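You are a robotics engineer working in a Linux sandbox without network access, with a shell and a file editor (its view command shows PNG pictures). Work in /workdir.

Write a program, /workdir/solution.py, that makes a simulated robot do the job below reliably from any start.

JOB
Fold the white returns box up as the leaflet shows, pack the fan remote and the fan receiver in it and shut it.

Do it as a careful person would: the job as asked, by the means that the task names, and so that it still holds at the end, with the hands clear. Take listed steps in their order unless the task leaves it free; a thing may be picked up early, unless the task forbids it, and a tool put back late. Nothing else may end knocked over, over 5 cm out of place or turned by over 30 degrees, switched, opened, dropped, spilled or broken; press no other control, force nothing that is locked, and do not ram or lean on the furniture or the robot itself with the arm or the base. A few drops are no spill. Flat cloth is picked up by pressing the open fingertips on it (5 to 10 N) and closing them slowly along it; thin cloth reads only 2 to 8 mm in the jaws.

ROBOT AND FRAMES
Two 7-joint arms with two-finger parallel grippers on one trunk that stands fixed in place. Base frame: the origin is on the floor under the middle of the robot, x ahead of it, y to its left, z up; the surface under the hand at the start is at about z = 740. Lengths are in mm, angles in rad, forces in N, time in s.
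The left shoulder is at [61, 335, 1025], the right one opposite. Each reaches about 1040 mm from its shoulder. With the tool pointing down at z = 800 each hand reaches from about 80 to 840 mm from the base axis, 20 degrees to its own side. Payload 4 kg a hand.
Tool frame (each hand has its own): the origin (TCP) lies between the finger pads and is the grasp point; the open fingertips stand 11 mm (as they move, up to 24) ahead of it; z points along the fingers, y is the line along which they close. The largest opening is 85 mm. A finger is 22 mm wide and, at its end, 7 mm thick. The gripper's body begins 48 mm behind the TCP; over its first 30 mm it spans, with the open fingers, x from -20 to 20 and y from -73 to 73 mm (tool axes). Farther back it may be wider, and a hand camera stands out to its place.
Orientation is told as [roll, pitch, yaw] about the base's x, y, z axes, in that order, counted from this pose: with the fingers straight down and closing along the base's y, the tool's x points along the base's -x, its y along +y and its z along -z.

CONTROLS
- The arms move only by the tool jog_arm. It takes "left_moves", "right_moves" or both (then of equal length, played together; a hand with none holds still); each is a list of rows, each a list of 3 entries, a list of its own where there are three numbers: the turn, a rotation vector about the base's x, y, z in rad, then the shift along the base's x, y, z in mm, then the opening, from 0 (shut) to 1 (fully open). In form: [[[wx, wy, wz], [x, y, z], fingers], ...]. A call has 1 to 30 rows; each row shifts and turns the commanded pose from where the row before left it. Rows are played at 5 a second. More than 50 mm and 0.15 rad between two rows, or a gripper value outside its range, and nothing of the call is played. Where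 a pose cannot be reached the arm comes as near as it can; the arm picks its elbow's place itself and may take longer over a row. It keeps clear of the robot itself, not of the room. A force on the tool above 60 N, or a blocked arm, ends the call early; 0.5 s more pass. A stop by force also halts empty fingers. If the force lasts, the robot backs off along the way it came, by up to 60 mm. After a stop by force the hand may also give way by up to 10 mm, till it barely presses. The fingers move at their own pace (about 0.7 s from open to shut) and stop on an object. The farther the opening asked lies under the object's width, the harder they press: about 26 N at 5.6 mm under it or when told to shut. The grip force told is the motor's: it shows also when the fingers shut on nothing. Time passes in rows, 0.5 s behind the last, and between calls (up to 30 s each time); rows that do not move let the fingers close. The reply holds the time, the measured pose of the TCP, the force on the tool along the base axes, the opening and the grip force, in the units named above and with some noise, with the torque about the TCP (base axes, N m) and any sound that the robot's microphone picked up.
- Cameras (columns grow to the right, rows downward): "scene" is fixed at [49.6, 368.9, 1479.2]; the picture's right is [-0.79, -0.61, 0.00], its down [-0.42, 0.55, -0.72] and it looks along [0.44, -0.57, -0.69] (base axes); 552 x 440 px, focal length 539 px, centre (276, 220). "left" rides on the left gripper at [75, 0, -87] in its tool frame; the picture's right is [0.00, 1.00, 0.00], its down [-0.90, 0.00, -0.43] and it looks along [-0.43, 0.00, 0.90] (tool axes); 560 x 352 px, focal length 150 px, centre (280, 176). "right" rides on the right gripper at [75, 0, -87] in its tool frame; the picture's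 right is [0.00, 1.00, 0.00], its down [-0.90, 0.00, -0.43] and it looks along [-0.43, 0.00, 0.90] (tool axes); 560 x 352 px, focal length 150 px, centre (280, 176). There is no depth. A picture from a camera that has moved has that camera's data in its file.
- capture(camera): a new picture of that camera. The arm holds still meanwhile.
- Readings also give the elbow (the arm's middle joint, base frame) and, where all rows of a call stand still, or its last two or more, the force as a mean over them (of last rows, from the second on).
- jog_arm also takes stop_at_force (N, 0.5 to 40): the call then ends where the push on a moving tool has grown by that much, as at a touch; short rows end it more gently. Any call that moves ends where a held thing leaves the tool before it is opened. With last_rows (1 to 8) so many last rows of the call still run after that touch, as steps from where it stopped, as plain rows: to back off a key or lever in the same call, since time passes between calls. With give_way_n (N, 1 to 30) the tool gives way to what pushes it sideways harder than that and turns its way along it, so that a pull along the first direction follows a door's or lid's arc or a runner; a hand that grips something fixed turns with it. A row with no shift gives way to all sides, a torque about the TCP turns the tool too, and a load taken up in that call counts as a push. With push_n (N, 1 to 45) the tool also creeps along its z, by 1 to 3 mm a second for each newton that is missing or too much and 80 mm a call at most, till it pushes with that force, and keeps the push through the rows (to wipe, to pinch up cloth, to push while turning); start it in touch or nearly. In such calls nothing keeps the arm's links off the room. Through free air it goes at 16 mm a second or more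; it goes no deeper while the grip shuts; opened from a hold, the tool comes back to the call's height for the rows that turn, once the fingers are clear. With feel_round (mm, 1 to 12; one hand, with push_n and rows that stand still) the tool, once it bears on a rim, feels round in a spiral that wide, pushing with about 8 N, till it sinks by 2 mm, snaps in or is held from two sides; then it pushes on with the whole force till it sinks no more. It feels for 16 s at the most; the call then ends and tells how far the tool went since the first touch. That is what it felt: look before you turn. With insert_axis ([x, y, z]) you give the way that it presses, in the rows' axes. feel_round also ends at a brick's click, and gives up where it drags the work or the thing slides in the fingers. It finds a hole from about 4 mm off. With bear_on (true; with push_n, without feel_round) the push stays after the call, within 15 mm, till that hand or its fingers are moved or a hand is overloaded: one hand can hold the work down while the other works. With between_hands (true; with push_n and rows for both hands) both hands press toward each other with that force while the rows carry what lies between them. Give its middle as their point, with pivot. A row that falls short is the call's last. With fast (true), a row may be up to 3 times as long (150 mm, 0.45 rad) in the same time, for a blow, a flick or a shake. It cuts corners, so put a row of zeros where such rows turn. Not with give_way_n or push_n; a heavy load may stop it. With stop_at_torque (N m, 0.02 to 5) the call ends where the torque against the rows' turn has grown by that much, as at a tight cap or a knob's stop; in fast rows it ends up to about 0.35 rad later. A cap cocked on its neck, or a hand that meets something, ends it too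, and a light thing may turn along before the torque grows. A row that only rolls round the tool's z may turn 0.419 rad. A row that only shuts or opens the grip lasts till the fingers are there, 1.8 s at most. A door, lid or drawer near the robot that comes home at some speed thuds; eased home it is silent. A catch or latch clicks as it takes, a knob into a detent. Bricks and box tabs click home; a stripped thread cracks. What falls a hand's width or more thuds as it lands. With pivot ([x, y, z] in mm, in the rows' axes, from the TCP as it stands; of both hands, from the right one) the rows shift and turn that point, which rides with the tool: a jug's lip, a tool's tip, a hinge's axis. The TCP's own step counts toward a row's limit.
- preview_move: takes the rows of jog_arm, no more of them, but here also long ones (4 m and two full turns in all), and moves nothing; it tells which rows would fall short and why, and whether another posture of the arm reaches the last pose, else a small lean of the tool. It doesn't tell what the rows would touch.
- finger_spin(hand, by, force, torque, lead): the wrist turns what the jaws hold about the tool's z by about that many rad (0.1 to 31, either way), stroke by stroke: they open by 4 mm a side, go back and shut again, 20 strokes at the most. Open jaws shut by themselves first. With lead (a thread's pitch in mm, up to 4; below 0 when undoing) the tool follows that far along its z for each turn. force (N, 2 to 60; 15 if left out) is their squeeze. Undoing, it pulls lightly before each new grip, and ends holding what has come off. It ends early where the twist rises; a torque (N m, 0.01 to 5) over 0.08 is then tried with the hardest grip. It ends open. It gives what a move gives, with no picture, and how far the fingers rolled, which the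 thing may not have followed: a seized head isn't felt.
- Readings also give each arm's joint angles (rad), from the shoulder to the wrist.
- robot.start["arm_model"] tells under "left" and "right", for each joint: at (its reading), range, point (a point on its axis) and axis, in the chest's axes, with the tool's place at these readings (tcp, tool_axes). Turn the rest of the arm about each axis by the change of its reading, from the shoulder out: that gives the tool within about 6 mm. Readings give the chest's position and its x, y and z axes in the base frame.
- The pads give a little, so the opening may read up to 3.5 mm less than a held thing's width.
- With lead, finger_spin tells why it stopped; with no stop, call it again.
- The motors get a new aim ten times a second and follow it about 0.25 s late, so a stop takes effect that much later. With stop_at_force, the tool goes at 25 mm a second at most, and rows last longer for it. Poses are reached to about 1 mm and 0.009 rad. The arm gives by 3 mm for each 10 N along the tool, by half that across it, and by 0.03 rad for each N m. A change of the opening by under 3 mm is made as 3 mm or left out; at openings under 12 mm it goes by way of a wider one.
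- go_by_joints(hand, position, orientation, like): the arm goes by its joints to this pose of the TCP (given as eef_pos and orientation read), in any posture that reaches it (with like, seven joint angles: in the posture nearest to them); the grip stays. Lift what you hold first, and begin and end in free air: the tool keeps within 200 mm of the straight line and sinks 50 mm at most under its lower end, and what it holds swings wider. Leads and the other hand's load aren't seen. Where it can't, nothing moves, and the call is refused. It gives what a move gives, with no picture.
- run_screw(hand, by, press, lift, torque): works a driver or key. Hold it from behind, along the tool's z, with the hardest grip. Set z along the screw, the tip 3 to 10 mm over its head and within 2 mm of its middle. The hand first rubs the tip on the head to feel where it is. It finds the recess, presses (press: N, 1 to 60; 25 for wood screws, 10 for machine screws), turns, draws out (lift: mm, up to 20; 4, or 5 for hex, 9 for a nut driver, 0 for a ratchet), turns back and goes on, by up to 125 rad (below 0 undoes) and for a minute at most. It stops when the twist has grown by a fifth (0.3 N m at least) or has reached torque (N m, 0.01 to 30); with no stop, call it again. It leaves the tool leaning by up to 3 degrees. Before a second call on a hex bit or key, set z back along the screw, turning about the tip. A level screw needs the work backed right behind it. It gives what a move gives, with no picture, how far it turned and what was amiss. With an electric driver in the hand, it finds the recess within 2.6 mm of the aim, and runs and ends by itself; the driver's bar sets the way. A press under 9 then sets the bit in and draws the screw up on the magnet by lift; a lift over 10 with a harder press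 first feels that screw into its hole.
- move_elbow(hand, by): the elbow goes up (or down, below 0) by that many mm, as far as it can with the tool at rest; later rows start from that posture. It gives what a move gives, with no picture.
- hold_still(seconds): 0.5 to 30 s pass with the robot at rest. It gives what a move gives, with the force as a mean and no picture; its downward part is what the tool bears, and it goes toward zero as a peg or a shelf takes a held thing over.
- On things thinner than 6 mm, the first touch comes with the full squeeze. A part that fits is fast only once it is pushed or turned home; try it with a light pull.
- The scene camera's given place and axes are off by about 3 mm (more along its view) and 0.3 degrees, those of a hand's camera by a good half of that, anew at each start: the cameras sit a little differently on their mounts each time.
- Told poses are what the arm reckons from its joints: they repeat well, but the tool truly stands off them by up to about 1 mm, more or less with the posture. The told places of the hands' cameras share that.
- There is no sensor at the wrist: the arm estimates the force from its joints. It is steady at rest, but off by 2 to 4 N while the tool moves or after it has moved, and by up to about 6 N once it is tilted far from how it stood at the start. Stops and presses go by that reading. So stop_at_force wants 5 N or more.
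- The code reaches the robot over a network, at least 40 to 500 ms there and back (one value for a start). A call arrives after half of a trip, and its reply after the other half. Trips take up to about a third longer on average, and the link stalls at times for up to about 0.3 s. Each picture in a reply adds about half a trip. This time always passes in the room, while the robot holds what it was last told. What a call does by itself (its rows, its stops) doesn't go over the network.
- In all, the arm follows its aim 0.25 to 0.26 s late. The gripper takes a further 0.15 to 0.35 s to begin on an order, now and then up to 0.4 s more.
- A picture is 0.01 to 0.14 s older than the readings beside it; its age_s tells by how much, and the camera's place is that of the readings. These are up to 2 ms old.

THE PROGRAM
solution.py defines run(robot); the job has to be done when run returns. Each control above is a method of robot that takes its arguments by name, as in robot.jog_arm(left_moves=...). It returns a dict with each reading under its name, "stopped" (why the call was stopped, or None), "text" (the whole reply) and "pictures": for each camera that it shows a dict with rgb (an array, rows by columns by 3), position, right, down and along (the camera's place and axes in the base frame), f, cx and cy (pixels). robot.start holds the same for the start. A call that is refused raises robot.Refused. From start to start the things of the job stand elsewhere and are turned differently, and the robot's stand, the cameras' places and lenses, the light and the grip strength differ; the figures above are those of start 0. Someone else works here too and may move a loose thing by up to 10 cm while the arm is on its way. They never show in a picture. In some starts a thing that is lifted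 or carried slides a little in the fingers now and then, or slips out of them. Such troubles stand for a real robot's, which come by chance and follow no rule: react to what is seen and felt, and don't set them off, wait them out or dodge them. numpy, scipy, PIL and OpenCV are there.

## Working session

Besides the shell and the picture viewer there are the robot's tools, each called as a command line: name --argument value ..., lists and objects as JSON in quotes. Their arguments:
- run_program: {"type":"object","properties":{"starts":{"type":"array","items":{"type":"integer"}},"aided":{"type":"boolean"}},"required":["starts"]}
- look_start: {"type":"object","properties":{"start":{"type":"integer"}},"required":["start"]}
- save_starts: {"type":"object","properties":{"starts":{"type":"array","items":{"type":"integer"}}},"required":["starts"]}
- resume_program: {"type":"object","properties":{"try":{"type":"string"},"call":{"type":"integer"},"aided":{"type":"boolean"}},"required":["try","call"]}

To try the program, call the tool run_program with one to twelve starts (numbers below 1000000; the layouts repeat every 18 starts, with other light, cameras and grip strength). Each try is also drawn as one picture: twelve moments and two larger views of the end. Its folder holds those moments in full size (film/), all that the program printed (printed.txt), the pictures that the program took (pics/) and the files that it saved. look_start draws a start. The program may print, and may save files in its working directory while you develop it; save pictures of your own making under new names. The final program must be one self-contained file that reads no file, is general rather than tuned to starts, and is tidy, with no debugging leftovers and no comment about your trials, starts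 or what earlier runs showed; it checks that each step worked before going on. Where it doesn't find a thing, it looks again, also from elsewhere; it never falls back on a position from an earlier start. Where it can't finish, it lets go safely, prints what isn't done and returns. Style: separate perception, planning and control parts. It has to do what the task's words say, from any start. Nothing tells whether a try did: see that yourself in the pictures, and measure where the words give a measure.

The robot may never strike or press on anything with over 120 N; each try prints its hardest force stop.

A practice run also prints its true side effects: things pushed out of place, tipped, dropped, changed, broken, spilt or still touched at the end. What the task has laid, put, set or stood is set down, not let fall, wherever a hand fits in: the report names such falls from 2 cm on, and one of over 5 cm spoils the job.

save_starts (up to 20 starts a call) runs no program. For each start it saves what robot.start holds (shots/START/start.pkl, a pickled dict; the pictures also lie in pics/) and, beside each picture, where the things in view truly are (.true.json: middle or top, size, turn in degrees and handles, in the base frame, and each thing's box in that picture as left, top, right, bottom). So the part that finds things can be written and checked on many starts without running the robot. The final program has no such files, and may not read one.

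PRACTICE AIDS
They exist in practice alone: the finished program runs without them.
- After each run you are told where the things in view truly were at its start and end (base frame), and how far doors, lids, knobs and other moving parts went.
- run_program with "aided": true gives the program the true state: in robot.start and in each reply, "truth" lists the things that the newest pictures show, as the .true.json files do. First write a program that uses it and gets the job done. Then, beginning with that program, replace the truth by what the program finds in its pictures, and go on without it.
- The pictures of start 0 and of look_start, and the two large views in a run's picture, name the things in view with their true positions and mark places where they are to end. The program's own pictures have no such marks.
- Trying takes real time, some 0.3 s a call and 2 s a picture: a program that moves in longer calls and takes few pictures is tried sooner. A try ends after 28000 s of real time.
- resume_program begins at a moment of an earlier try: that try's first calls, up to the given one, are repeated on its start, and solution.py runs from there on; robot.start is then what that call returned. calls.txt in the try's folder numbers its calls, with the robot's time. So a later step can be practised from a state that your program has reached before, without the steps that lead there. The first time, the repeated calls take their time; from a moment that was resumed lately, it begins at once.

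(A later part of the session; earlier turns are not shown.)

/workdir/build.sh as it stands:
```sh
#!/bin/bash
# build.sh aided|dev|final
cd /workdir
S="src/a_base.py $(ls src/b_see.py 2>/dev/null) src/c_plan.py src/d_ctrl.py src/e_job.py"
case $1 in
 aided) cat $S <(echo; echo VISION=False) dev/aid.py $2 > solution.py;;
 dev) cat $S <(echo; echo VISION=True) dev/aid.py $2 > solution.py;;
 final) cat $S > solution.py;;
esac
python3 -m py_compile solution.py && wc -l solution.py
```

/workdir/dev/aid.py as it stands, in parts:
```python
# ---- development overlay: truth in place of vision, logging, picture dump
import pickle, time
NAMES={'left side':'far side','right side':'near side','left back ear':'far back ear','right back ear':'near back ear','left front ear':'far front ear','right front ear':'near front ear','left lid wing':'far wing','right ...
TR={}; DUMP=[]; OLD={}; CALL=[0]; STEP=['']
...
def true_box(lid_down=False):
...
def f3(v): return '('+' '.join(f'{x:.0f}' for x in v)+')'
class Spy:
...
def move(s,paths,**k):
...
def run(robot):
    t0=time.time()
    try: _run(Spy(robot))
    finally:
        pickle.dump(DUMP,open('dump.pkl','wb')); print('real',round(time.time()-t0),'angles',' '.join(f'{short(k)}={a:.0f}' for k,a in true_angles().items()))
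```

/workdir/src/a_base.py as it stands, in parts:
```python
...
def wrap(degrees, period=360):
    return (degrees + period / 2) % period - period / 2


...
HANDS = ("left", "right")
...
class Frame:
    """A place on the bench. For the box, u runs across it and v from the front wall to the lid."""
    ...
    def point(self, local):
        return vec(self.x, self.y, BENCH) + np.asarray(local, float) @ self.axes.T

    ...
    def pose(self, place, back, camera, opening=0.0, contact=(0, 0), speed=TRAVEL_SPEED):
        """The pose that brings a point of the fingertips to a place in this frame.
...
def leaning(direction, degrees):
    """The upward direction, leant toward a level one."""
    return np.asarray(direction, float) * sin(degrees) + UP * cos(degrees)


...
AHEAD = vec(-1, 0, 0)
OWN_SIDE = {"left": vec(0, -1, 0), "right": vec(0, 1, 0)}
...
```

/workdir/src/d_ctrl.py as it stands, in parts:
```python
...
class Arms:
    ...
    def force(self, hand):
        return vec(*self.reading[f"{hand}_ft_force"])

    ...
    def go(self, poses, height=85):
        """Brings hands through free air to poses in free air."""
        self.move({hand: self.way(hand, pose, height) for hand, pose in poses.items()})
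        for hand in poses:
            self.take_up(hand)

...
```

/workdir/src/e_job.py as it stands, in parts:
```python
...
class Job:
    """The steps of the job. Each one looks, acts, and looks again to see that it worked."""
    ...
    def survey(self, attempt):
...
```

```bash
cd /workdir; sed -n '1,400p' runs/039_start4/printed.txt | grep -v "^   #[0-9]* t[0-9]* [a-z_]* $" | sed -n '1,150p' | cut -c1-170
```

```text
STEP survey  try0 #0 t0
   item fan receiver (595 105 -41)
   item fan remote (477 -4 -22)
   leaflet [722.0, -387.0, 873.0] -73.0
  -> True
STEP lay_ready  try0 #3 t5
   item fan receiver (595 105 -41)
   item fan receiver (599 279 -1)
   item fan remote (477 -4 -22)
   item fan remote (440 279 0)
   box 409.0 -275.7 201.5 
   #31 t48 slide_blank l:e(-1 0 6) F(-2 5 11) r:e(0 0 5) F(0 -1 12) 
   #32 t53 slide_blank l:e(0 -4 5) F(1 -4 15) r:e(2 -4 5) F(2 -10 14) 
   box 401.4 -21.1 183.6 
  -> False
STEP lay_ready  try1 #36 t58
   box 401.4 -21.1 183.6 
   #40 t63 slide_blank l:e(1 -0 5) F(-2 2 14) r:e(1 -0 5) F(-1 -2 11) 
   #41 t65 slide_blank l:e(2 -4 6) F(-0 -4 13) r:e(3 -3 5) F(2 -8 10) 
   box 400.9 5.2 181.0 
  -> True
STEP side far try0 #45 t70
   box 400.9 5.2 181.0 
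   #49 t75 pin_card l:e(-0 -0 16) F(-6 4 37) 
   #50 t76 go l:e(-0 -0 16) F(-6 4 37) 
   box 400.9 5.2 181.0 
   #52 t80 go l:e(0 -0 16) F(-6 4 37) 
   #53 t84 pry_up l:e(-4 -1 16) F(-11 4 39) r:e(8 -1 4) F(12 -3 4) FS=43
   #54 t86 raise_and_fold l:e(0 -1 16) F(-6 4 38) FS=18
   #55 t90 fold_over l:e(0 -1 16) F(-6 4 37) r:e(3 1 4) F(6 -1 9) FS=138 FBE=-5 FFE=-5
   #57 t101 fold_over l:e(0 -1 16) F(-6 4 38) FS=83 FBE=-0 FFE=-0
   #58 t104 go l:e(0 -1 16) F(-6 4 38) 
   box 400.3 4.5 180.2 FS=82
  -> True
STEP side near try0 #59 t104
   #60 t108 go l:e(0 -1 16) F(-6 4 38) 
   #61 t112 pry_up l:e(6 -1 16) F(3 1 33) r:e(-10 -1 -0) F(-14 -2 4) NS=37
   #62 t114 raise_and_fold l:e(2 -1 15) F(-3 3 36) NS=13
   #63 t119 fold_over l:e(2 -1 15) F(-2 3 36) r:e(-3 1 4) F(-4 -1 9) NS=138 NBE=-6 NFE=-6
   #65 t129 fold_over l:e(2 -1 15) F(-2 3 36) NS=83 NBE=-0 NFE=-0
   #66 t133 go l:e(2 -1 15) F(-2 3 36) 
   box 404.1 4.4 181.4 NS=83
  -> True
STEP ear far back try0 #67 t133
   #68 t135 go l:e(2 -1 15) F(-2 3 36) 
   #69 t138 fold_ear l:e(3 -1 16) F(-2 3 36) FS=67 FBE=172
   #70 t140 fold_ear l:e(3 -1 16) F(-2 3 36) FBE=89
   #71 t142 go l:e(3 -1 16) F(-2 3 36) 
   box 404.3 4.4 181.4 FBE=89 FS=67
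  -> True
STEP ear near back try0 #72 t142
   #73 t145 go l:e(3 -1 16) F(-2 3 36) 
   #74 t148 fold_ear l:e(3 -1 16) F(-2 3 36) NS=64 NBE=172
   #75 t150 fold_ear l:e(3 -1 16) F(-2 1 35) NS=67 NBE=89
   #76 t151 go l:e(3 -1 16) F(-2 1 36) 
   box 404.1 4.4 181.4 NBE=89 NS=67
  -> True
STEP ear far front try0 #77 t151
   box 403.3 5.4 181.5 
   #82 t159 pin_card r:e(-1 0 16) F(-4 -6 35) 
   #83 t160 go r:e(-0 0 16) F(-3 -6 35) 
   box 403.4 5.6 181.5 
   #85 t163 go r:e(-0 0 16) F(-3 -6 35) 
   #86 t166 fold_ear r:e(-0 1 16) F(-2 -5 34) FFE=172
   #87 t168 fold_ear r:e(0 1 16) F(-2 -5 34) FFE=89
   #88 t170 go r:e(0 1 16) F(-2 -5 34) 
   box 404.0 6.1 181.7 FFE=89 FS=68
  -> True
STEP ear near front try0 #89 t170
   #90 t172 go r:e(0 1 16) F(-2 -5 34) 
   #91 t175 fold_ear r:e(0 1 16) F(-2 -4 34) NS=61 NFE=172
   #92 t177 fold_ear r:e(0 1 16) F(-2 -5 35) NS=67 NFE=89
   #93 t179 go r:e(0 1 15) F(-2 -4 34) 
   box 404.3 6.2 181.9 NFE=89 NS=67
  -> True
STEP upright far try0 #94 t179
   #95 t181 go r:e(1 1 15) F(-2 -4 34) 
   #96 t182 straighten_side l:e(3 0 1) F(4 -0 0) r:e(1 1 15) F(-2 -4 34) FS=92
   #97 t184 straighten_side r:e(1 1 15) F(-1 -4 34) FS=83
   #98 t186 go r:e(1 1 15) F(-1 -4 34) 
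   box 404.4 6.6 182.0 FS=83
  -> True
STEP upright near try0 #99 t186
   #100 t188 go r:e(1 1 15) F(-1 -3 34) 
   #101 t189 straighten_side l:e(-2 -0 1) F(-8 0 2) r:e(1 1 15) F(-1 -2 33) NS=92
   #102 t191 straighten_side r:e(1 1 15) F(-1 -3 34) NS=83
   #103 t193 go r:e(1 1 15) F(-1 -3 34) 
   box 404.5 6.7 181.9 NS=83
  -> True
STEP front_wall  try0 #104 t193
   #105 t195 go r:e(1 1 15) F(-1 -3 33) 
   #106 t200 pry_up l:e(0 6 5) F(-3 14 14) r:e(1 -3 15) F(-2 -11 35) WT=9 IW=49
   #107 t203 raise_front_wall r:e(1 1 15) F(-2 -3 34) FRONT=47 WT=11 IW=66
   #108 t205 raise_front_wall r:e(1 1 15) F(-2 -3 34) FRONT=85 IW=107 FS=86 FFE=92 NS=85
   #109 t208 raise_front_wall r:e(2 1 15) F(-1 -3 34) FRONT=40 WT=1 IW=53 FS=83 FFE=88 NS=83 NFE=88
   #110 t210 go r:e(2 1 15) F(-1 -3 33) 
   box 405.3 6.9 182.0 FRONT=40 IW=53
  -> True
STEP inner_wall  try0 #111 t210
   #112 t212 go r:e(2 1 15) F(-2 -3 34) 
   #113 t215 roll_inner_wall r:e(2 1 15) F(-1 -2 33) FRONT=90 WT=5 IW=78 FFE=90 NFE=90
   #114 t216 roll_inner_wall r:e(2 1 15) F(-1 -3 33) FRONT=88 WT=8 IW=98
   FAIL stopped in row 2 (left hand): the held thing left the tool; the commanded pose is now the measured one
   #115 t218 roll_inner_wall FRONT=90 WT=10 IW=115
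   #116 t220 lift FRONT=48 WT=1 IW=61 FFE=88 NFE=88
STEP inner_wall  try1 #116 t220
   box 405.3 -14.6 182.2 
   #120 t225 pin_card r:e(-0 -0 15) F(-5 -7 35) 
   #121 t226 go r:e(-0 -0 15) F(-5 -6 36) 
   box 405.3 -14.3 182.2 
   #123 t228 go r:e(-0 -0 15) F(-4 -6 36) 
   #124 t231 roll_inner_wall r:e(0 0 15) F(-4 -6 36) FRONT=89 WT=4 IW=80 FFE=90 NFE=90
   #125 t232 roll_inner_wall r:e(0 0 15) F(-3 -5 36) WT=6 IW=98
   #126 t234 roll_inner_wall r:e(0 -0 15) F(-3 -5 36) FRONT=90 WT=9 IW=115 FFE=90 NFE=90
   #127 t235 roll_inner_wall l:e(0 -2 7) F(-2 1 14) r:e(0 0 15) F(-3 -5 35) WT=19 IW=116 FS=84 FFE=90 NFE=90
   #128 t237 roll_inner_wall l:e(1 -3 7) F(-3 -2 16) r:e(0 0 15) F(-3 -6 36) WT=26 IW=118 FS=85 NS=85
   #129 t240 lock_front_wall l:e(-2 -1 16) F(-6 3 41) r:e(4 2 16) F(2 0 31) WT=45 IW=122 FS=87 NS=87
   #130 t240 press l:e(-2 -1 17) F(-8 3 43) r:e(4 2 16) F(2 0 31) 
   #132 t244 press l:e(-2 -1 8) F(-5 2 21) r:e(4 2 16) F(2 0 32) WT=47 IW=121
   #133 t246 set_opening l:e(-1 2 8) F(-5 6 22) r:e(4 2 16) F(2 0 32) WT=58
   #134 t247 press l:e(-1 2 18) F(-8 8 45) r:e(4 2 16) F(2 0 31) WT=59
   #135 t248 press l:e(-1 2 19) F(-10 9 49) r:e(4 2 16) F(3 0 30) WT=61 IW=119
   #136 t250 set_opening l:e(-1 1 20) F(-1 0 4) r:e(4 2 16) F(2 -0 32) WT=55
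   #137 t251 press l:e(-1 -0 23) F(-7 5 60) r:e(4 2 16) F(3 -0 32) WT=70 IW=101 FS=88 NS=88
   #138 t252 press l:e(-1 -0 10) F(-3 3 25) r:e(4 2 16) F(2 -0 32) WT=72 IW=100
   #139 t253 press l:e(-1 -0 7) F(-2 2 17) r:e(4 2 16) F(2 -0 33) 
   #140 t254 set_opening l:e(-0 2 7) F(-3 4 20) r:e(4 2 16) F(2 -0 32) WT=70 IW=110
   #141 t255 press l:e(-0 2 17) F(-6 7 46) r:e(4 2 16) F(3 -0 32) 
   #142 t256 press l:e(-0 2 18) F(-6 7 48) r:e(4 2 16) F(2 -0 32) WT=71 IW=109
   #143 t259 set_opening l:e(-1 2 19) F(-2 1 4) r:e(4 2 16) F(2 -1 32) WT=66
   FAIL stopped in row 1 (left hand): the force on the tool passed its limit at 60 N (the readings are from after the stop); the commanded pose is now the measured one
   #144 t260 press l:e(0 0 0) F(-2 1 8) WT=64 IW=108
   #145 t266 lift WT=62 BW=-2
STEP inner_wall  try2 #145 t266
   #146 t269 go FRONT=52 WT=39 IW=72 BW=0 FS=83 FFE=88 NS=83 NBE=88 NFE=88
   box 399.1 -0.0 183.8 
   #149 t273 pin_card r:e(-0 -0 15) F(-6 -7 37) 
   #150 t275 go r:e(0 -0 15) F(-5 -7 38) 
   box 399.3 -0.0 183.8 
   #152 t277 go r:e(0 0 15) F(-5 -7 37) 
   #153 t280 roll_inner_wall r:e(0 0 15) F(-5 -7 37) FRONT=86 WT=38 IW=69 FFE=89 NFE=89
   #154 t281 roll_inner_wall r:e(0 0 15) F(-4 -7 37) 
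   #155 t282 roll_inner_wall r:e(0 0 15) F(-4 -7 37) FRONT=90 IW=87 FFE=92 NFE=92
   #156 t283 roll_inner_wall l:e(1 -0 8) F(-4 2 16) r:e(0 0 15) F(-4 -7 37) WT=37 IW=100 FS=84 FFE=90 NFE=90
   #157 t284 roll_inner_wall l:e(1 -2 5) F(-1 -0 12) r:e(0 0 15) F(-4 -6 37) WT=40 IW=107 FS=85 NS=85
   FAIL stopped in row 4 (left hand): the held thing left the tool; the commanded pose is now the measured one
   #158 t288 lock_front_wall WT=53 IW=111 FS=87 NS=87
   #159 t290 lift IW=109
STEP inner_wall  try3 #159 t290
   #160 t292 go FRONT=52 WT=38 IW=72 FS=83 FBE=88 FFE=88 NS=83 NFE=88
```

```bash
cd /workdir; cat dev/e14.py; cat runs/030_start16/printed.txt | cut -c1-200; echo; tail -22 runs/024_start16/printed.txt | cut -c1-200; grep -n "box \|STEP lay" runs/039_start9/printed.txt | head -12; sed -n '/STEP front_wall/,/try2/p' runs/039_start9/printed.txt | cut -c1-170
```

```text
def run(robot):
    b=Bot(robot); X=see(b); t0=time.time(); b.show('0')
    P=lambda z,w,speed=30,t=42: BT(X,(-25,-73.2,z),lean((1,0,0),t),CX,g=w/85,speed=speed)
    play(b,left=[BT(X,(0,-73.2,20),DN,CX,g=20/85),P(18,20)]); b.show('tilt')
    play(b,left=P(-10,20)); b.show('press')
    wait(b,2); b.show('wait')
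    play(b,left=P(3,20)); b.show('ease')
    play(b,left=[P(3,0)]*5); b.show('shut')
    play(b,left=P(-4,0)); b.show('press')
    play(b,left=P(-10,0)); b.show('press')
    play(b,left=[P(-10,16)]*5); b.show('open')
    wait(b,2); b.show('wait')
    play(b,left=[P(20,16),P(20,30),P(20,30),P(20,30),P(90,30,100)]); b.show('released')
[0] #0 l:e(0 0 0) F(-1.1 2.8 3.3) w9.6 r:e(0 0 0) F(4.1 3.4 29.8) FW=90.5 IW=121.8 LBE=88.5 LFE=90.0 LS=87.5 RBE=89.3 RS=87.5 WT=57.1
[tilt] #1 l:e(1 1 -0) F(-0.1 2.1 2.4) w20.4 r:e(-0 -0 0) F(3.8 3.0 29.5) WT=48.4
[press] #2 l:e(-0 2 20) a1.6 F(8.2 -0.9 46.1) w19.9 r:e(-0 -0 0) F(3.2 2.9 29.1) FW=89.8 IW=96.4 LS=88.5 RS=88.5 WT=74.0
[wait] #3 l:e(-1 2 19) a1.8 F(7.5 -1.6 45.7) w19.9 r:e(-0 -0 0) F(3.1 2.9 28.8) IW=95.2 WT=75.1
[ease] #4 l:e(-1 2 7) a1.4 F(1.8 1.8 18.5) w20.8 r:e(-0 -0 0) F(3.5 3.0 29.4) 
[shut] #5 l:e(-1 -1 8) a1.0 F(3.6 0.1 20.6) w9.2 r:e(-0 -0 0) F(3.2 2.8 28.9) IW=109.9 WT=70.2
[press] #6 l:e(-1 -1 15) a1.1 F(5.9 -1.9 36.5) w9.2 r:e(-0 -0 0) F(3.2 3.0 29.1) 
[press] #7 l:e(-1 -1 20) a1.0 F(7.5 -4.1 50.3) w9.2 r:e(-0 -0 0) F(2.9 2.9 28.8) IW=109.0 WT=71.1
  > heard: click, click
[open] #8 l:e(-1 1 19) a1.3 F(6.6 -4.1 47.1) w16.8 r:e(-0 -0 0) F(2.8 2.6 29.1) FW=90.5 IW=94.4 LS=89.1 RS=89.1 WT=85.9
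[wait] #9 l:e(-1 1 19) a1.4 F(6.2 -4.1 46.8) w16.8 r:e(-0 -0 0) F(2.8 2.6 29.1) 
[released] #10 l:e(0 -1 -1) F(-1.0 -1.3 0.6) w30.0 r:e(-0 -0 0) F(3.3 2.8 29.9) FW=89.5 IW=93.8

[released] #16 l:e(-1 -0 0) F(-1.1 -0.0 1.8) r:e(-1 -0 16) F(5.5 4.0 30.3) RS=83.0
t 126.4 198 [447.0, -26.0, 741.0] 178.0 0
[pre] #18 l:e(0 -8 0) a1.1 F(0.5 -12.5 5.7) w52.8 r:e(-1 4 16) F(6.4 10.2 31.9) 
[pried] #19 l:e(-0 -8 -1) a1.0 F(-1.0 -11.9 3.7) w52.8 r:e(-1 4 16) F(6.5 10.3 31.7) IW=8.6 WT=8.6
[pried] #20 l:e(-0 -7 3) a1.5 F(1.7 -11.6 12.9) w53.2 r:e(-1 4 16) F(6.3 10.3 31.5) IW=42.9 WT=11.7
[up] #21 l:e(0 -0 -0) F(-0.7 -2.9 4.7) w50.9 r:e(-1 -0 16) F(4.6 4.1 30.2) FW=47.9 IW=65.5 WT=13.8
[45] #22 l:e(0 -0 0) F(0.4 -2.3 3.8) w50.9 r:e(-1 -0 16) F(4.7 4.1 30.3) FW=70.9 IW=70.5 WT=13.1
[120] #23 l:e(-0 0 1) F(-1.2 0.3 6.3) w53.5 r:e(-2 -0 16) F(4.5 4.0 30.3) FW=85.7 IW=95.8 LFE=103.3 LS=85.9 RFE=101.0 RS=85.3
[released] #24 l:e(-0 -0 0) F(0.1 0.1 2.4) w50.4 r:e(-2 -0 16) F(4.4 4.1 30.6) FW=41.3 IW=48.5 LFE=89.0 LS=82.9 RFE=89.0 RS=83.0 WT=2.7
t 143.6 277 [447.0, -26.0, 741.0] 178.0 0
[roll] #26 l:e(-1 -1 0) F(-0.7 -2.7 4.9) w60.8 r:e(-2 -0 16) F(4.4 3.8 29.9) FW=60.7 IW=69.5 WT=5.9
[roll] #27 l:e(-0 -0 0) F(1.1 -2.9 3.4) w60.4 r:e(-2 -0 16) F(4.4 3.8 30.2) FW=87.1 IW=68.5
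[roll] #28 l:e(0 -0 1) F(1.6 -1.9 4.4) w60.8 r:e(-2 -0 16) F(4.3 3.7 29.8) FW=90.4 IW=74.0 LFE=90.6 RFE=90.6 WT=8.3
[roll] #29 l:e(-1 -0 0) F(0.0 -0.6 4.0) w52.0 r:e(-2 -0 16) F(4.2 3.6 30.0) FW=89.7 IW=94.9 LFE=89.8 RFE=89.7 WT=10.5
[roll] #30 l:e(-1 1 2) F(0.5 0.4 5.4) w43.2 r:e(-2 -0 16) F(4.1 3.5 30.0) FW=90.5 IW=112.1 LFE=90.8 RFE=90.9 WT=11.9
[roll] #31 l:e(-0 2 9) F(3.8 -0.3 17.6) w38.9 r:e(-2 -0 16) F(4.4 4.3 30.7) FW=89.6 IW=115.0 LFE=89.5 LS=83.7 RFE=89.5 RS=83.7 WT=18.7
[roll] #32 l:e(-1 3 9) F(2.6 2.5 15.8) w31.2 r:e(-2 -0 16) F(3.9 3.5 29.9) IW=116.8 LS=84.9 RS=84.9 WT=26.7
[roll] #33 l:e(-1 5 8) F(2.3 3.7 14.3) w26.4 r:e(-2 -0 16) F(3.9 3.4 29.7) IW=117.7 LS=85.7 RS=85.7 WT=33.8
[roll] #34 l:e(-1 5 4) F(0.9 5.7 6.9) w18.0 r:e(-2 -1 16) F(3.9 3.4 29.8) IW=122.1 LS=86.7 RS=86.7 WT=43.0
[wait] #35 l:e(-1 1 1) F(-1.1 2.8 3.3) w9.6 r:e(-2 -1 16) F(4.1 3.4 29.8) FW=90.5 LS=87.5 RS=87.5 WT=57.1
[released] #36 l:e(-1 -0 0) F(-0.8 0.5 1.7) w33.6 r:e(-2 -1 16) F(4.1 3.5 29.9) FW=51.4 IW=70.1 LFE=88.0 LS=82.9 RFE=88.0 RS=83.0 WT=26.4
t 159.9 351 [447.0, -26.0, 741.0] 178.0 0
7:STEP lay_ready  try0 #3 t5
33:   box 370.2 -334.1 166.2 
40:   box 445.2 -25.6 179.1 
42:STEP lay_ready  try1 #36 t59
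44:   box 445.3 -25.7 179.1 
51:   box 448.0 5.2 180.0 
55:   box 448.0 5.2 180.0 
59:   box 448.0 5.2 180.0 
66:   box 447.4 4.2 179.1 FS=82
75:   box 451.8 4.1 180.4 NS=82
82:   box 451.9 4.1 180.4 FBE=89 FS=66
89:   box 451.9 4.1 180.4 NBE=89 NS=67
STEP front_wall  try0 #104 t195
   #105 t197 go r:e(3 1 16) F(-2 -2 29) 
   #106 t203 pry_up l:e(0 8 4) F(-1 12 12) r:e(3 -3 16) F(-3 -9 32) WT=10 IW=46
   #107 t205 raise_front_wall r:e(3 1 16) F(-2 -2 30) FRONT=48 WT=12 IW=67
   #108 t208 raise_front_wall r:e(3 1 16) F(-2 -2 30) FRONT=85 IW=101 FS=87 FFE=101
   #109 t210 raise_front_wall r:e(3 1 16) F(-1 -3 31) FRONT=41 WT=1 IW=50 FS=83 FFE=89
   #110 t213 go r:e(4 1 16) F(-1 -2 30) 
   box 453.0 6.3 181.1 FRONT=41 IW=50
  -> True
STEP inner_wall  try0 #111 t213
   #112 t215 go r:e(4 1 16) F(-2 -3 30) 
   #113 t218 roll_inner_wall r:e(4 1 16) F(-1 -2 30) FRONT=90 WT=7 IW=76 FFE=90 NFE=90
   #114 t219 roll_inner_wall r:e(4 1 16) F(-1 -2 30) WT=9 IW=96
   #115 t220 roll_inner_wall r:e(4 1 16) F(-1 -2 30) WT=11 IW=113
   #116 t222 roll_inner_wall l:e(1 -1 8) F(-2 -1 14) r:e(4 1 16) F(-1 -2 29) FRONT=90 WT=20 IW=116 FS=84 FFE=90 NS=84 NFE=90
   #117 t223 roll_inner_wall l:e(2 -3 9) F(-3 -3 14) r:e(4 1 16) F(-1 -2 30) WT=26 IW=117 FS=85 NS=85
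   FAIL stopped in row 8 (left hand): the held thing left the tool; the commanded pose is now the measured one
   #118 t226 lock_front_wall FRONT=90 WT=42 IW=122 FS=87 NS=87
   #119 t228 lift WT=43 IW=125 BW=-2
STEP inner_wall  try1 #119 t228
   #120 t230 go FRONT=51 WT=19 IW=72 BW=0 FS=83 FFE=88 NS=83 NFE=88
   box 428.8 22.9 181.0 
   #122 t232 go 
   #123 t234 pin_card r:e(0 -0 16) F(-5 -6 33) 
   #124 t235 go r:e(0 -0 16) F(-5 -6 33) 
   box 428.9 23.3 181.1 
   #126 t237 go r:e(1 -0 16) F(-4 -6 33) 
   #127 t239 roll_inner_wall r:e(1 -0 16) F(-4 -5 32) FRONT=85 NFE=89
   #128 t241 roll_inner_wall r:e(1 0 16) F(-4 -5 32) FRONT=88 WT=23 IW=84 FFE=89
   #129 t242 roll_inner_wall l:e(1 0 3) F(-0 0 4) r:e(1 0 16) F(-4 -5 32) FRONT=91 WT=25 IW=99 FFE=92 NFE=92
   #130 t243 roll_inner_wall l:e(1 -1 11) F(-2 3 17) r:e(1 0 16) F(-4 -5 32) FRONT=90 WT=27 IW=106 FS=84 FFE=90 NFE=90
   #131 t244 roll_inner_wall l:e(1 -4 10) F(-2 -5 17) r:e(1 0 16) F(-4 -5 32) WT=29 IW=110 NS=84
   #132 t247 lock_front_wall l:e(-3 -0 16) F(-14 5 39) r:e(7 2 16) F(6 -0 28) FRONT=90 WT=52 IW=117 FS=87 NS=87
   #133 t248 press l:e(-3 -0 16) F(-12 3 39) r:e(7 2 16) F(5 -0 29) WT=70 IW=101 FS=88 NS=88
   #134 t249 press l:e(-3 -0 18) F(-14 4 44) r:e(7 2 16) F(5 -1 28) WT=72 IW=100
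   #136 t252 press l:e(-3 -0 9) F(-9 4 18) r:e(7 2 16) F(5 -1 29) 
   FAIL stopped in row 1 (left hand): the held thing left the tool; the commanded pose is now the measured one
   #137 t254 set_opening l:e(0 0 0) F(-7 3 7) WT=70 IW=110
   #138 t256 lift BW=-2
STEP inner_wall  try2 #138 t256
```

```bash
cd /workdir; ls runs/039_start4 | head -40; sed -n '128,145p' runs/039_start4/calls.txt | cut -c1-400; sed -n '58,70p' runs/030_start16/calls.txt | cut -c1-300; ls runs/039_start4/pics | head -5; du -sh runs/039_start4
```

```text
calls.txt
dump.pkl
film
film.png
pics
printed.txt
solution.py
state_0.pkl
state_104.pkl
state_111.pkl
state_116.pkl
state_145.pkl
state_159.pkl
state_3.pkl
state_36.pkl
state_45.pkl
state_59.pkl
state_67.pkl
state_72.pkl
state_77.pkl
state_89.pkl
state_94.pkl
state_99.pkl
128 236.7 s jog_arm
129 239.5 s jog_arm
130 240.3 s jog_arm
131 242.8 s hold_still
132 243.8 s jog_arm
133 245.9 s jog_arm
134 246.9 s jog_arm
135 247.7 s jog_arm
136 249.9 s jog_arm
137 250.7 s jog_arm
138 251.8 s jog_arm
139 252.6 s jog_arm
140 254.4 s jog_arm
141 255.4 s jog_arm
142 256.2 s jog_arm
143 258.8 s jog_arm
144 259.9 s jog_arm
145 265.8 s jog_arm
58 158.1 s hold_still
59 160.1 s jog_arm
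60 161.7 s jog_arm
61 164.2 s hold_still
62 165.4 s jog_arm
63 167.4 s jog_arm
64 168.4 s jog_arm
65 169.2 s jog_arm
66 172.0 s jog_arm
67 174.6 s hold_still
68 178.0 s jog_arm
000_left.json
000_left.png
000_right.json
000_right.png
000_scene.json
32M	runs/039_start4
```

View /workdir/runs/039_start4/film.png

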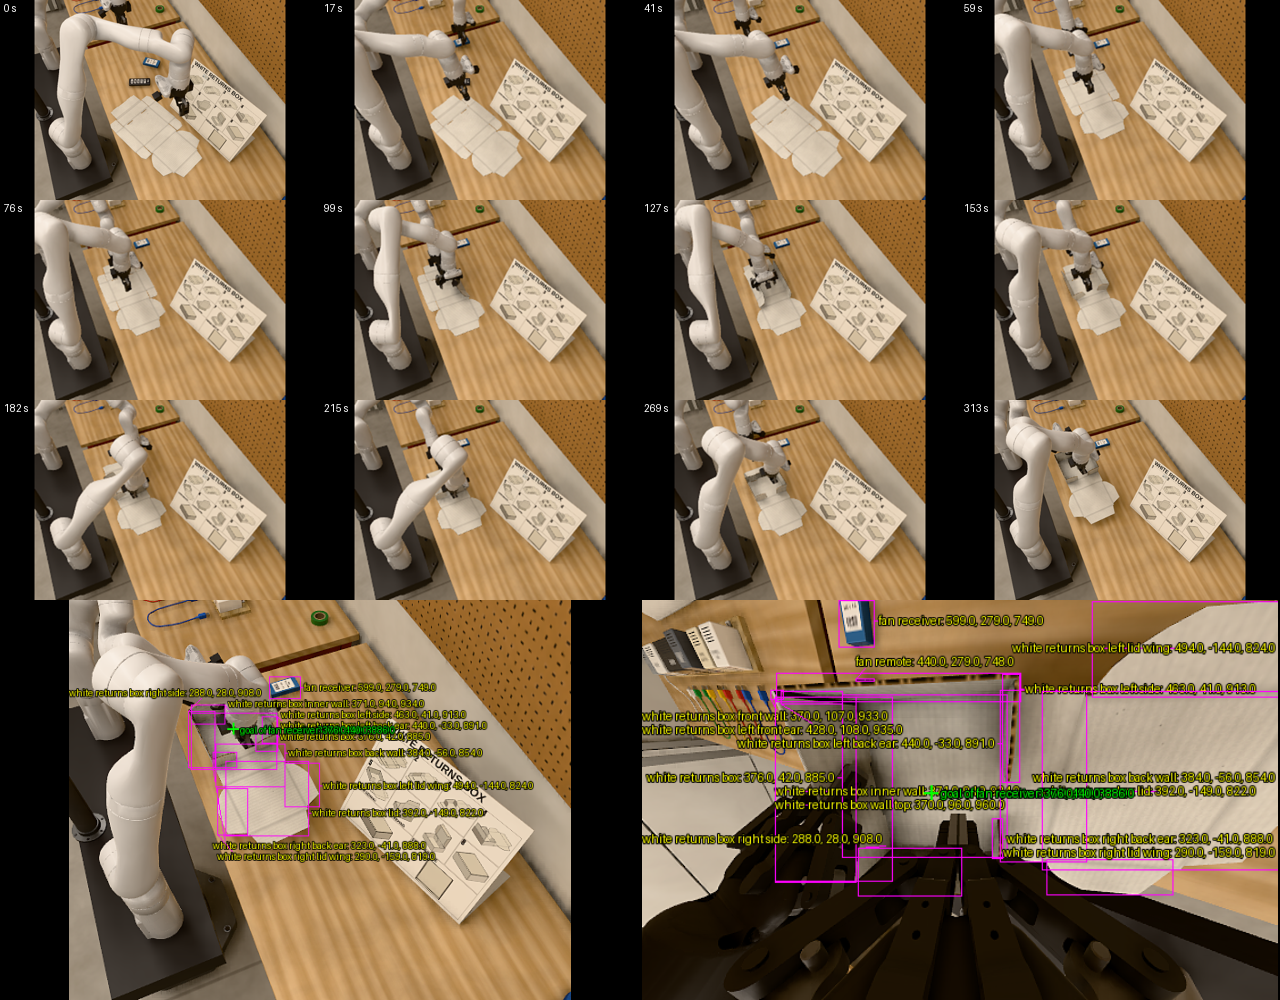

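```bash
cd /workdir
python3 - <<'E'
p='dev/aid.py'; s=open(p).read()
s=s.replace("import pickle, time\n","import pickle, time, builtins\nLOG=open('log.txt','w')\ndef log(*a): builtins.print(*a,file=LOG,flush=True)\n")
head,rest=s.split("NAMES=",1)
rest=rest.replace("print(","log(")
rest=rest.replace("log('real'","print('real'")
open(p,'w').write(head+"NAMES="+rest)
E
cat > dev/x1.py <<'E'
def run(robot):
    robot=Spy(robot); job=Job(robot); arms=job.arms
    job.survey(0); home=job.box.frame
    spots={'left':-100,'right':170}
    def trial(name,z,lean,speed,opening=0,spots=spots):
        out=name
        for goal in (Frame(home.x-35,home.y+20,home.yaw+18),home):
            a=true_box().frame
            P=lambda fr,z,sp:{h:[f.pose((0,v,z),leaning(OWN_SIDE[h],lean),AHEAD,opening,speed=sp) for f in fr] for h,v in spots.items()}
            arms.go({h:p[0] for h,p in P([a],15,200).items()},height=15)
            arms.move(P([a],z,60))
            arms.move(P([Frame(a.x+(goal.x-a.x)*t,a.y+(goal.y-a.y)*t,a.yaw+wrap(goal.yaw-a.yaw)*t) for t in (.5,1)],z,speed))
            F={h:arms.force(h) for h in HANDS}
            arms.move(P([goal],15,70))
            b=true_box().frame
            for h,v in spots.items():
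                want=(goal.point((0,v,0))-a.point((0,v,0)))[:2]; got=(b.point((0,v,0))-a.point((0,v,0)))[:2]
                out+=f' | {h[0]} want{f3(want)} miss{f3(want-got)} N{F[h][2]:.0f}'
        print(out)
    trial('A',-3,10,100); trial('B',-10,10,100); trial('C',-3,0,100); trial('D',-10,0,100); trial('E',-6,0,100,40); trial('F',-6,10,35); trial('G',-6,30,100)
    trial('H',-6,10,100,0,{'left':-40,'right':200})
E
./build.sh aided dev/x1.py
```

```text
1080 solution.py
```

run_program --starts '[2,29]' --aided true

```text
start 2: the program crashed; ended at 63 s after 38 calls; force stops 0; side effects: returns box front is still touched; returns box lid is still touched; picture: runs/040_start2/film.png
truly, at the start (base frame, mm): white returns box middle [410.0, -247.0, 741.0], turned 179.0 degrees; fan remote middle [614.0, 37.0, 748.0], turned 13.0 degrees; white returns box inside top [410.0, -249.0, 743.0], turned 179.0 degrees; fan receiver middle [355.0, 59.0, 749.0], turned 24.0 degrees; white returns box left lid wing middle [510.0, -453.0, 741.0], turned to 0.0 degrees (shut 90.0, open 0.0); white returns box lid middle [408.0, -449.0, 741.0], turned to 0.0 degrees (shut 90.0, open 0.0); white returns box left back ear middle [522.0, -351.0, 741.0], turned to 0.0 degrees (shut 90.0, open 0.0); box leaflet middle [730.0, -401.0, 873.0], turned -96.0 degrees; white returns box lid flap middle [407.0, -542.0, 741.0], turned to 0.0 degrees (shut 90.0, open 0.0); white returns box back wall middle [409.0, -351.0, 741.0], turned to -0.0 degrees (shut 90.0, open 0.0); white returns box right lid wing middle [305.0, -451.0, 741.0], turned to 0.0 degrees (shut 90.0, open 0.0); white returns box left side middle [523.0, -248.0, 741.0], turned to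 -0.0 degrees (shut 90.0, open 0.0); white returns box right back ear middle [296.0, -349.0, 741.0], turned to 0.0 degrees (shut 90.0, open 0.0); white returns box right side middle [297.0, -246.0, 741.0], turned to -0.0 degrees (shut 90.0, open 0.0); white returns box left front ear middle [524.0, -146.0, 741.0], turned to -0.0 degrees (shut 90.0, open 0.0); white returns box front wall middle [411.0, -144.0, 741.0], turned to -0.0 degrees (shut 90.0, open 0.0)
truly, at the end (base frame, mm): white returns box middle [395.0, -239.0, 742.0], turned -172.0 degrees; fan remote middle [614.0, 37.0, 748.0], turned 13.0 degrees; white returns box inside top [395.0, -240.0, 743.0], turned -172.0 degrees; fan receiver middle [355.0, 59.0, 749.0], turned 24.0 degrees; white returns box front wall middle [380.0, -136.0, 741.0], turned to -0.0 degrees (shut 90.0, open 0.0); white returns box wall top middle [376.0, -107.0, 742.0], turned to 0.2 degrees (shut 90.0, open 0.0); white returns box lid middle [424.0, -438.0, 741.0], turned to 0.0 degrees (shut 90.0, open 0.0); white returns box inner wall middle [371.0, -78.0, 742.0], turned to -0.0 degrees (shut 90.0, open 0.0); white returns box back wall middle [410.0, -341.0, 741.0], turned to -0.0 degrees (shut 90.0, open 0.0); white returns box right front ear middle [268.0, -154.0, 742.0], turned to 0.1 degrees (shut 90.0, open 0.0); white returns box left lid wing middle [526.0, -426.0, 742.0], turned to 0.1 degrees (shut 90.0, open 0.0); white returns box right lid wing middle [324.0, -456.0, 742.0], turned to 0.1 degrees (shut 90.0, open 0.0); white returns box left front ear middle [492.0, -121.0, 742.0], turned to 0.1 degrees (shut 90.0, open 0.0); white returns box lid flap middle [438.0, -530.0, 742.0], turned to 0.1 degrees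 (shut 90.0, open 0.0); white returns box left back ear middle [522.0, -324.0, 742.0], turned to 0.0 degrees (shut 90.0, open 0.0); white returns box right back ear middle [298.0, -357.0, 742.0], turned to 0.0 degrees (shut 90.0, open 0.0)
truly, parts that move: white returns box left lid wing turns from 90 (shut) to 0 (open) degrees: 0 at the start, 0 to 0.1 on the way, 0.1 at the end; white returns box lid turns from 90 (shut) to 0 (open) degrees: 0 at the start, 0 to 0.1 on the way, 0 at the end; white returns box left back ear turns from 90 (shut) to 0 (open) degrees: 0 at the start, 0 to 0 on the way, 0 at the end; white returns box lid flap turns from 90 (shut) to 0 (open) degrees: 0 at the start, 0 to 0.1 on the way, 0.1 at the end; white returns box back wall turns from 90 (shut) to 0 (open) degrees: -0 at the start, -0.1 to -0 on the way, -0 at the end; white returns box right lid wing turns from 90 (shut) to 0 (open) degrees: 0 at the start, 0 to 0.1 on the way, 0.1 at the end; white returns box left side turns from 90 (shut) to 0 (open) degrees: -0 at the start, -0 to -0 on the way, 0 at the end; white returns box right back ear turns from 90 (shut) to 0 (open) degrees: 0 at the start, 0 to 0 on the way, 0 at the end
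A | l want(-66 15) miss(-26 -2) N4 | r want(18 28) miss(4 5) N12 | l want(40 -18) miss(14 -3) N8 | r want(-14 -22) miss(-5 -4) N9
B | l want(-52 12) miss(-20 0) N17 | r want(13 24) miss(3 6) N29 | l want(46 -15) miss(16 -3) N20 | r want(-15 -22) miss(-8 -4) N24
C | l want(-50 12) miss(-20 -1) N7 | r want(10 24) miss(2 5) N14 | l want(46 -16) miss(22 -3) N7 | r want(-16 -23) miss(-6 -5) N12
D | l want(-44 12) miss(-16 -0) N14 | r want(11 23) miss(3 5) N27 | l want(50 -16) miss(18 -4) N17 | r want(-15 -23) miss(-7 -5) N25
Traceback (most recent call last):
  File "solution.py", line 1079, in run
    trial('A',-3,10,100); trial('B',-10,10,100); trial('C',-3,0,100); trial('D',-10,0,100); trial('E',-6,0,100,40); trial('F',-6,10,35); trial('G',-6,30,100)
                                                                                            ~~~~~^^^^^^^^^^^^^^^^^
  File "solution.py", line 1071, in trial
    arms.move(P([Frame(a.x+(goal.x-a.x)*t,a.y+(goal.y-a.y)*t,a.yaw+wrap(goal.yaw-a.yaw)*t) for t in (.5,1)],z,speed))
    ~~~~~~~~~^^^^^^^^^^^^^^^^^^^^^^^^^^^^^^^^^^^^^^^^^^^^^^^^^^^^^^^^^^^^^^^^^^^^^^^^^^^^^^^^^^^^^^^^^^^^^^^^^^^^^^^^
  File "solution.py", line 1017, in move
    try: _move(s,paths,**k)
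         ~~~~~^^^^^^^^^^^^^
  File "solution.py", line 411, in move
    raise StepFailed(self.reading["stopped"])
<run_path>.StepFailed: stopped in row 3 (left hand): the held thing left the tool; the commanded pose is now the measured one

start 29: the program crashed; ended at 59 s after 39 calls; force stops 0; side effects: none; picture: runs/040_start29/film.png
truly, at the start (base frame, mm): white returns box middle [447.0, -336.0, 741.0], turned 179.0 degrees; fan remote middle [427.0, -89.0, 748.0], turned -52.0 degrees; white returns box inside top [447.0, -338.0, 743.0], turned 179.0 degrees; fan receiver middle [623.0, -18.0, 749.0], turned -42.0 degrees; white returns box left lid wing middle [544.0, -543.0, 741.0], turned to 0.0 degrees (shut 90.0, open 0.0); white returns box lid middle [442.0, -537.0, 741.0], turned to 0.0 degrees (shut 90.0, open 0.0); white returns box lid flap middle [440.0, -631.0, 741.0], turned to 0.0 degrees (shut 90.0, open 0.0); white returns box left back ear middle [557.0, -441.0, 741.0], turned to 0.0 degrees (shut 90.0, open 0.0); white returns box back wall middle [444.0, -439.0, 741.0], turned to -0.0 degrees (shut 90.0, open 0.0); white returns box right lid wing middle [340.0, -538.0, 741.0], turned to 0.0 degrees (shut 90.0, open 0.0); white returns box left side middle [560.0, -339.0, 741.0], turned to -0.0 degrees (shut 90.0, open 0.0); white returns box right back ear middle [331.0, -436.0, 741.0], turned to 0.0 degrees (shut 90.0, open 0.0); white returns box right side middle [334.0, -333.0, 741.0], turned to -0.0 degrees (shut 90.0, open 0.0); box leaflet middle [825.0, -376.0, 873.0], turned -87.0 degrees; white returns box left front ear middle [562.0, -236.0, 741.0], turned to -0.0 degrees (shut 90.0, open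 0.0); white returns box front wall middle [449.0, -233.0, 741.0], turned to -0.0 degrees (shut 90.0, open 0.0)
truly, at the end (base frame, mm): white returns box middle [423.0, -322.0, 742.0], turned -167.0 degrees; fan remote middle [425.0, -83.0, 748.0], turned -57.0 degrees; white returns box inside top [424.0, -323.0, 743.0], turned -167.0 degrees; fan receiver middle [623.0, -18.0, 749.0], turned -42.0 degrees; white returns box front wall middle [401.0, -221.0, 742.0], turned to -0.0 degrees (shut 90.0, open 0.0); white returns box wall top middle [394.0, -192.0, 742.0], turned to 0.2 degrees (shut 90.0, open 0.0); white returns box lid middle [467.0, -518.0, 741.0], turned to 0.0 degrees (shut 90.0, open 0.0); white returns box inner wall middle [388.0, -163.0, 742.0], turned to 0.0 degrees (shut 90.0, open 0.0); white returns box back wall middle [446.0, -422.0, 742.0], turned to -0.0 degrees (shut 90.0, open 0.0); white returns box right front ear middle [291.0, -246.0, 742.0], turned to 0.0 degrees (shut 90.0, open 0.0); white returns box left lid wing middle [567.0, -499.0, 742.0], turned to 0.1 degrees (shut 90.0, open 0.0); white returns box right lid wing middle [368.0, -543.0, 742.0], turned to 0.1 degrees (shut 90.0, open 0.0); white returns box left back ear middle [556.0, -397.0, 742.0], turned to 0.0 degrees (shut 90.0, open 0.0); white returns box right back ear middle [335.0, -446.0, 742.0], turned to 0.0 degrees (shut 90.0, open 0.0); white returns box left front ear middle [511.0, -197.0, 742.0], turned to 0.0 degrees (shut 90.0, open 0.0); white returns box lid flap middle [487.0, -609.0, 742.0], turned to 0.3 degrees (shut 90.0, open 0.0)
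truly, parts that move: white returns box left lid wing turns from 90 (shut) to 0 (open) degrees: 0 at the start, 0 to 0.1 on the way, 0.1 at the end; white returns box lid turns from 90 (shut) to 0 (open) degrees: 0 at the start, 0 to 0 on the way, 0 at the end; white returns box lid flap turns from 90 (shut) to 0 (open) degrees: 0 at the start, 0 to 0.3 on the way, 0.3 at the end; white returns box left back ear turns from 90 (shut) to 0 (open) degrees: 0 at the start, 0 to 0 on the way, 0 at the end; white returns box back wall turns from 90 (shut) to 0 (open) degrees: -0 at the start, -0 to -0 on the way, -0 at the end; white returns box right lid wing turns from 90 (shut) to 0 (open) degrees: 0 at the start, 0 to 0.1 on the way, 0.1 at the end; white returns box left side turns from 90 (shut) to 0 (open) degrees: -0 at the start, -0 to -0 on the way, 0 at the end; white returns box right back ear turns from 90 (shut) to 0 (open) degrees: 0 at the start, 0 to 0 on the way, 0 at the end
A | l want(-66 16) miss(-34 -1) N8 | r want(18 27) miss(3 8) N13 | l want(32 -16) miss(15 -4) N10 | r want(-14 -19) miss(-6 -4) N11
B | l want(-51 12) miss(-21 0) N15 | r want(12 23) miss(2 6) N24 | l want(45 -16) miss(16 -4) N18 | r want(-16 -21) miss(-7 -4) N24
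C | l want(-50 12) miss(-25 0) N9 | r want(10 23) miss(1 6) N13 | l want(41 -16) miss(22 -4) N8 | r want(-17 -21) miss(-6 -4) N11
D | l want(-44 12) miss(-17 1) N17 | r want(11 23) miss(1 6) N25 | l want(49 -15) miss(18 -3) N18 | r want(-17 -21) miss(-6 -3) N21
Traceback (most recent call last):
  File "solution.py", line 1079, in run
    trial('A',-3,10,100); trial('B',-10,10,100); trial('C',-3,0,100); trial('D',-10,0,100); trial('E',-6,0,100,40); trial('F',-6,10,35); trial('G',-6,30,100)
                                                                                            ~~~~~^^^^^^^^^^^^^^^^^
  File "solution.py", line 1073, in trial
    arms.move(P([goal],15,70))
    ~~~~~~~~~^^^^^^^^^^^^^^^^^
  File "solution.py", line 1017, in move
    try: _move(s,paths,**k)
         ~~~~~^^^^^^^^^^^^^
  File "solution.py", line 411, in move
    raise StepFailed(self.reading["stopped"])
<run_path>.StepFailed: stopped in row 2 (right hand): the held thing left the tool; the commanded pose is now the measured one
```

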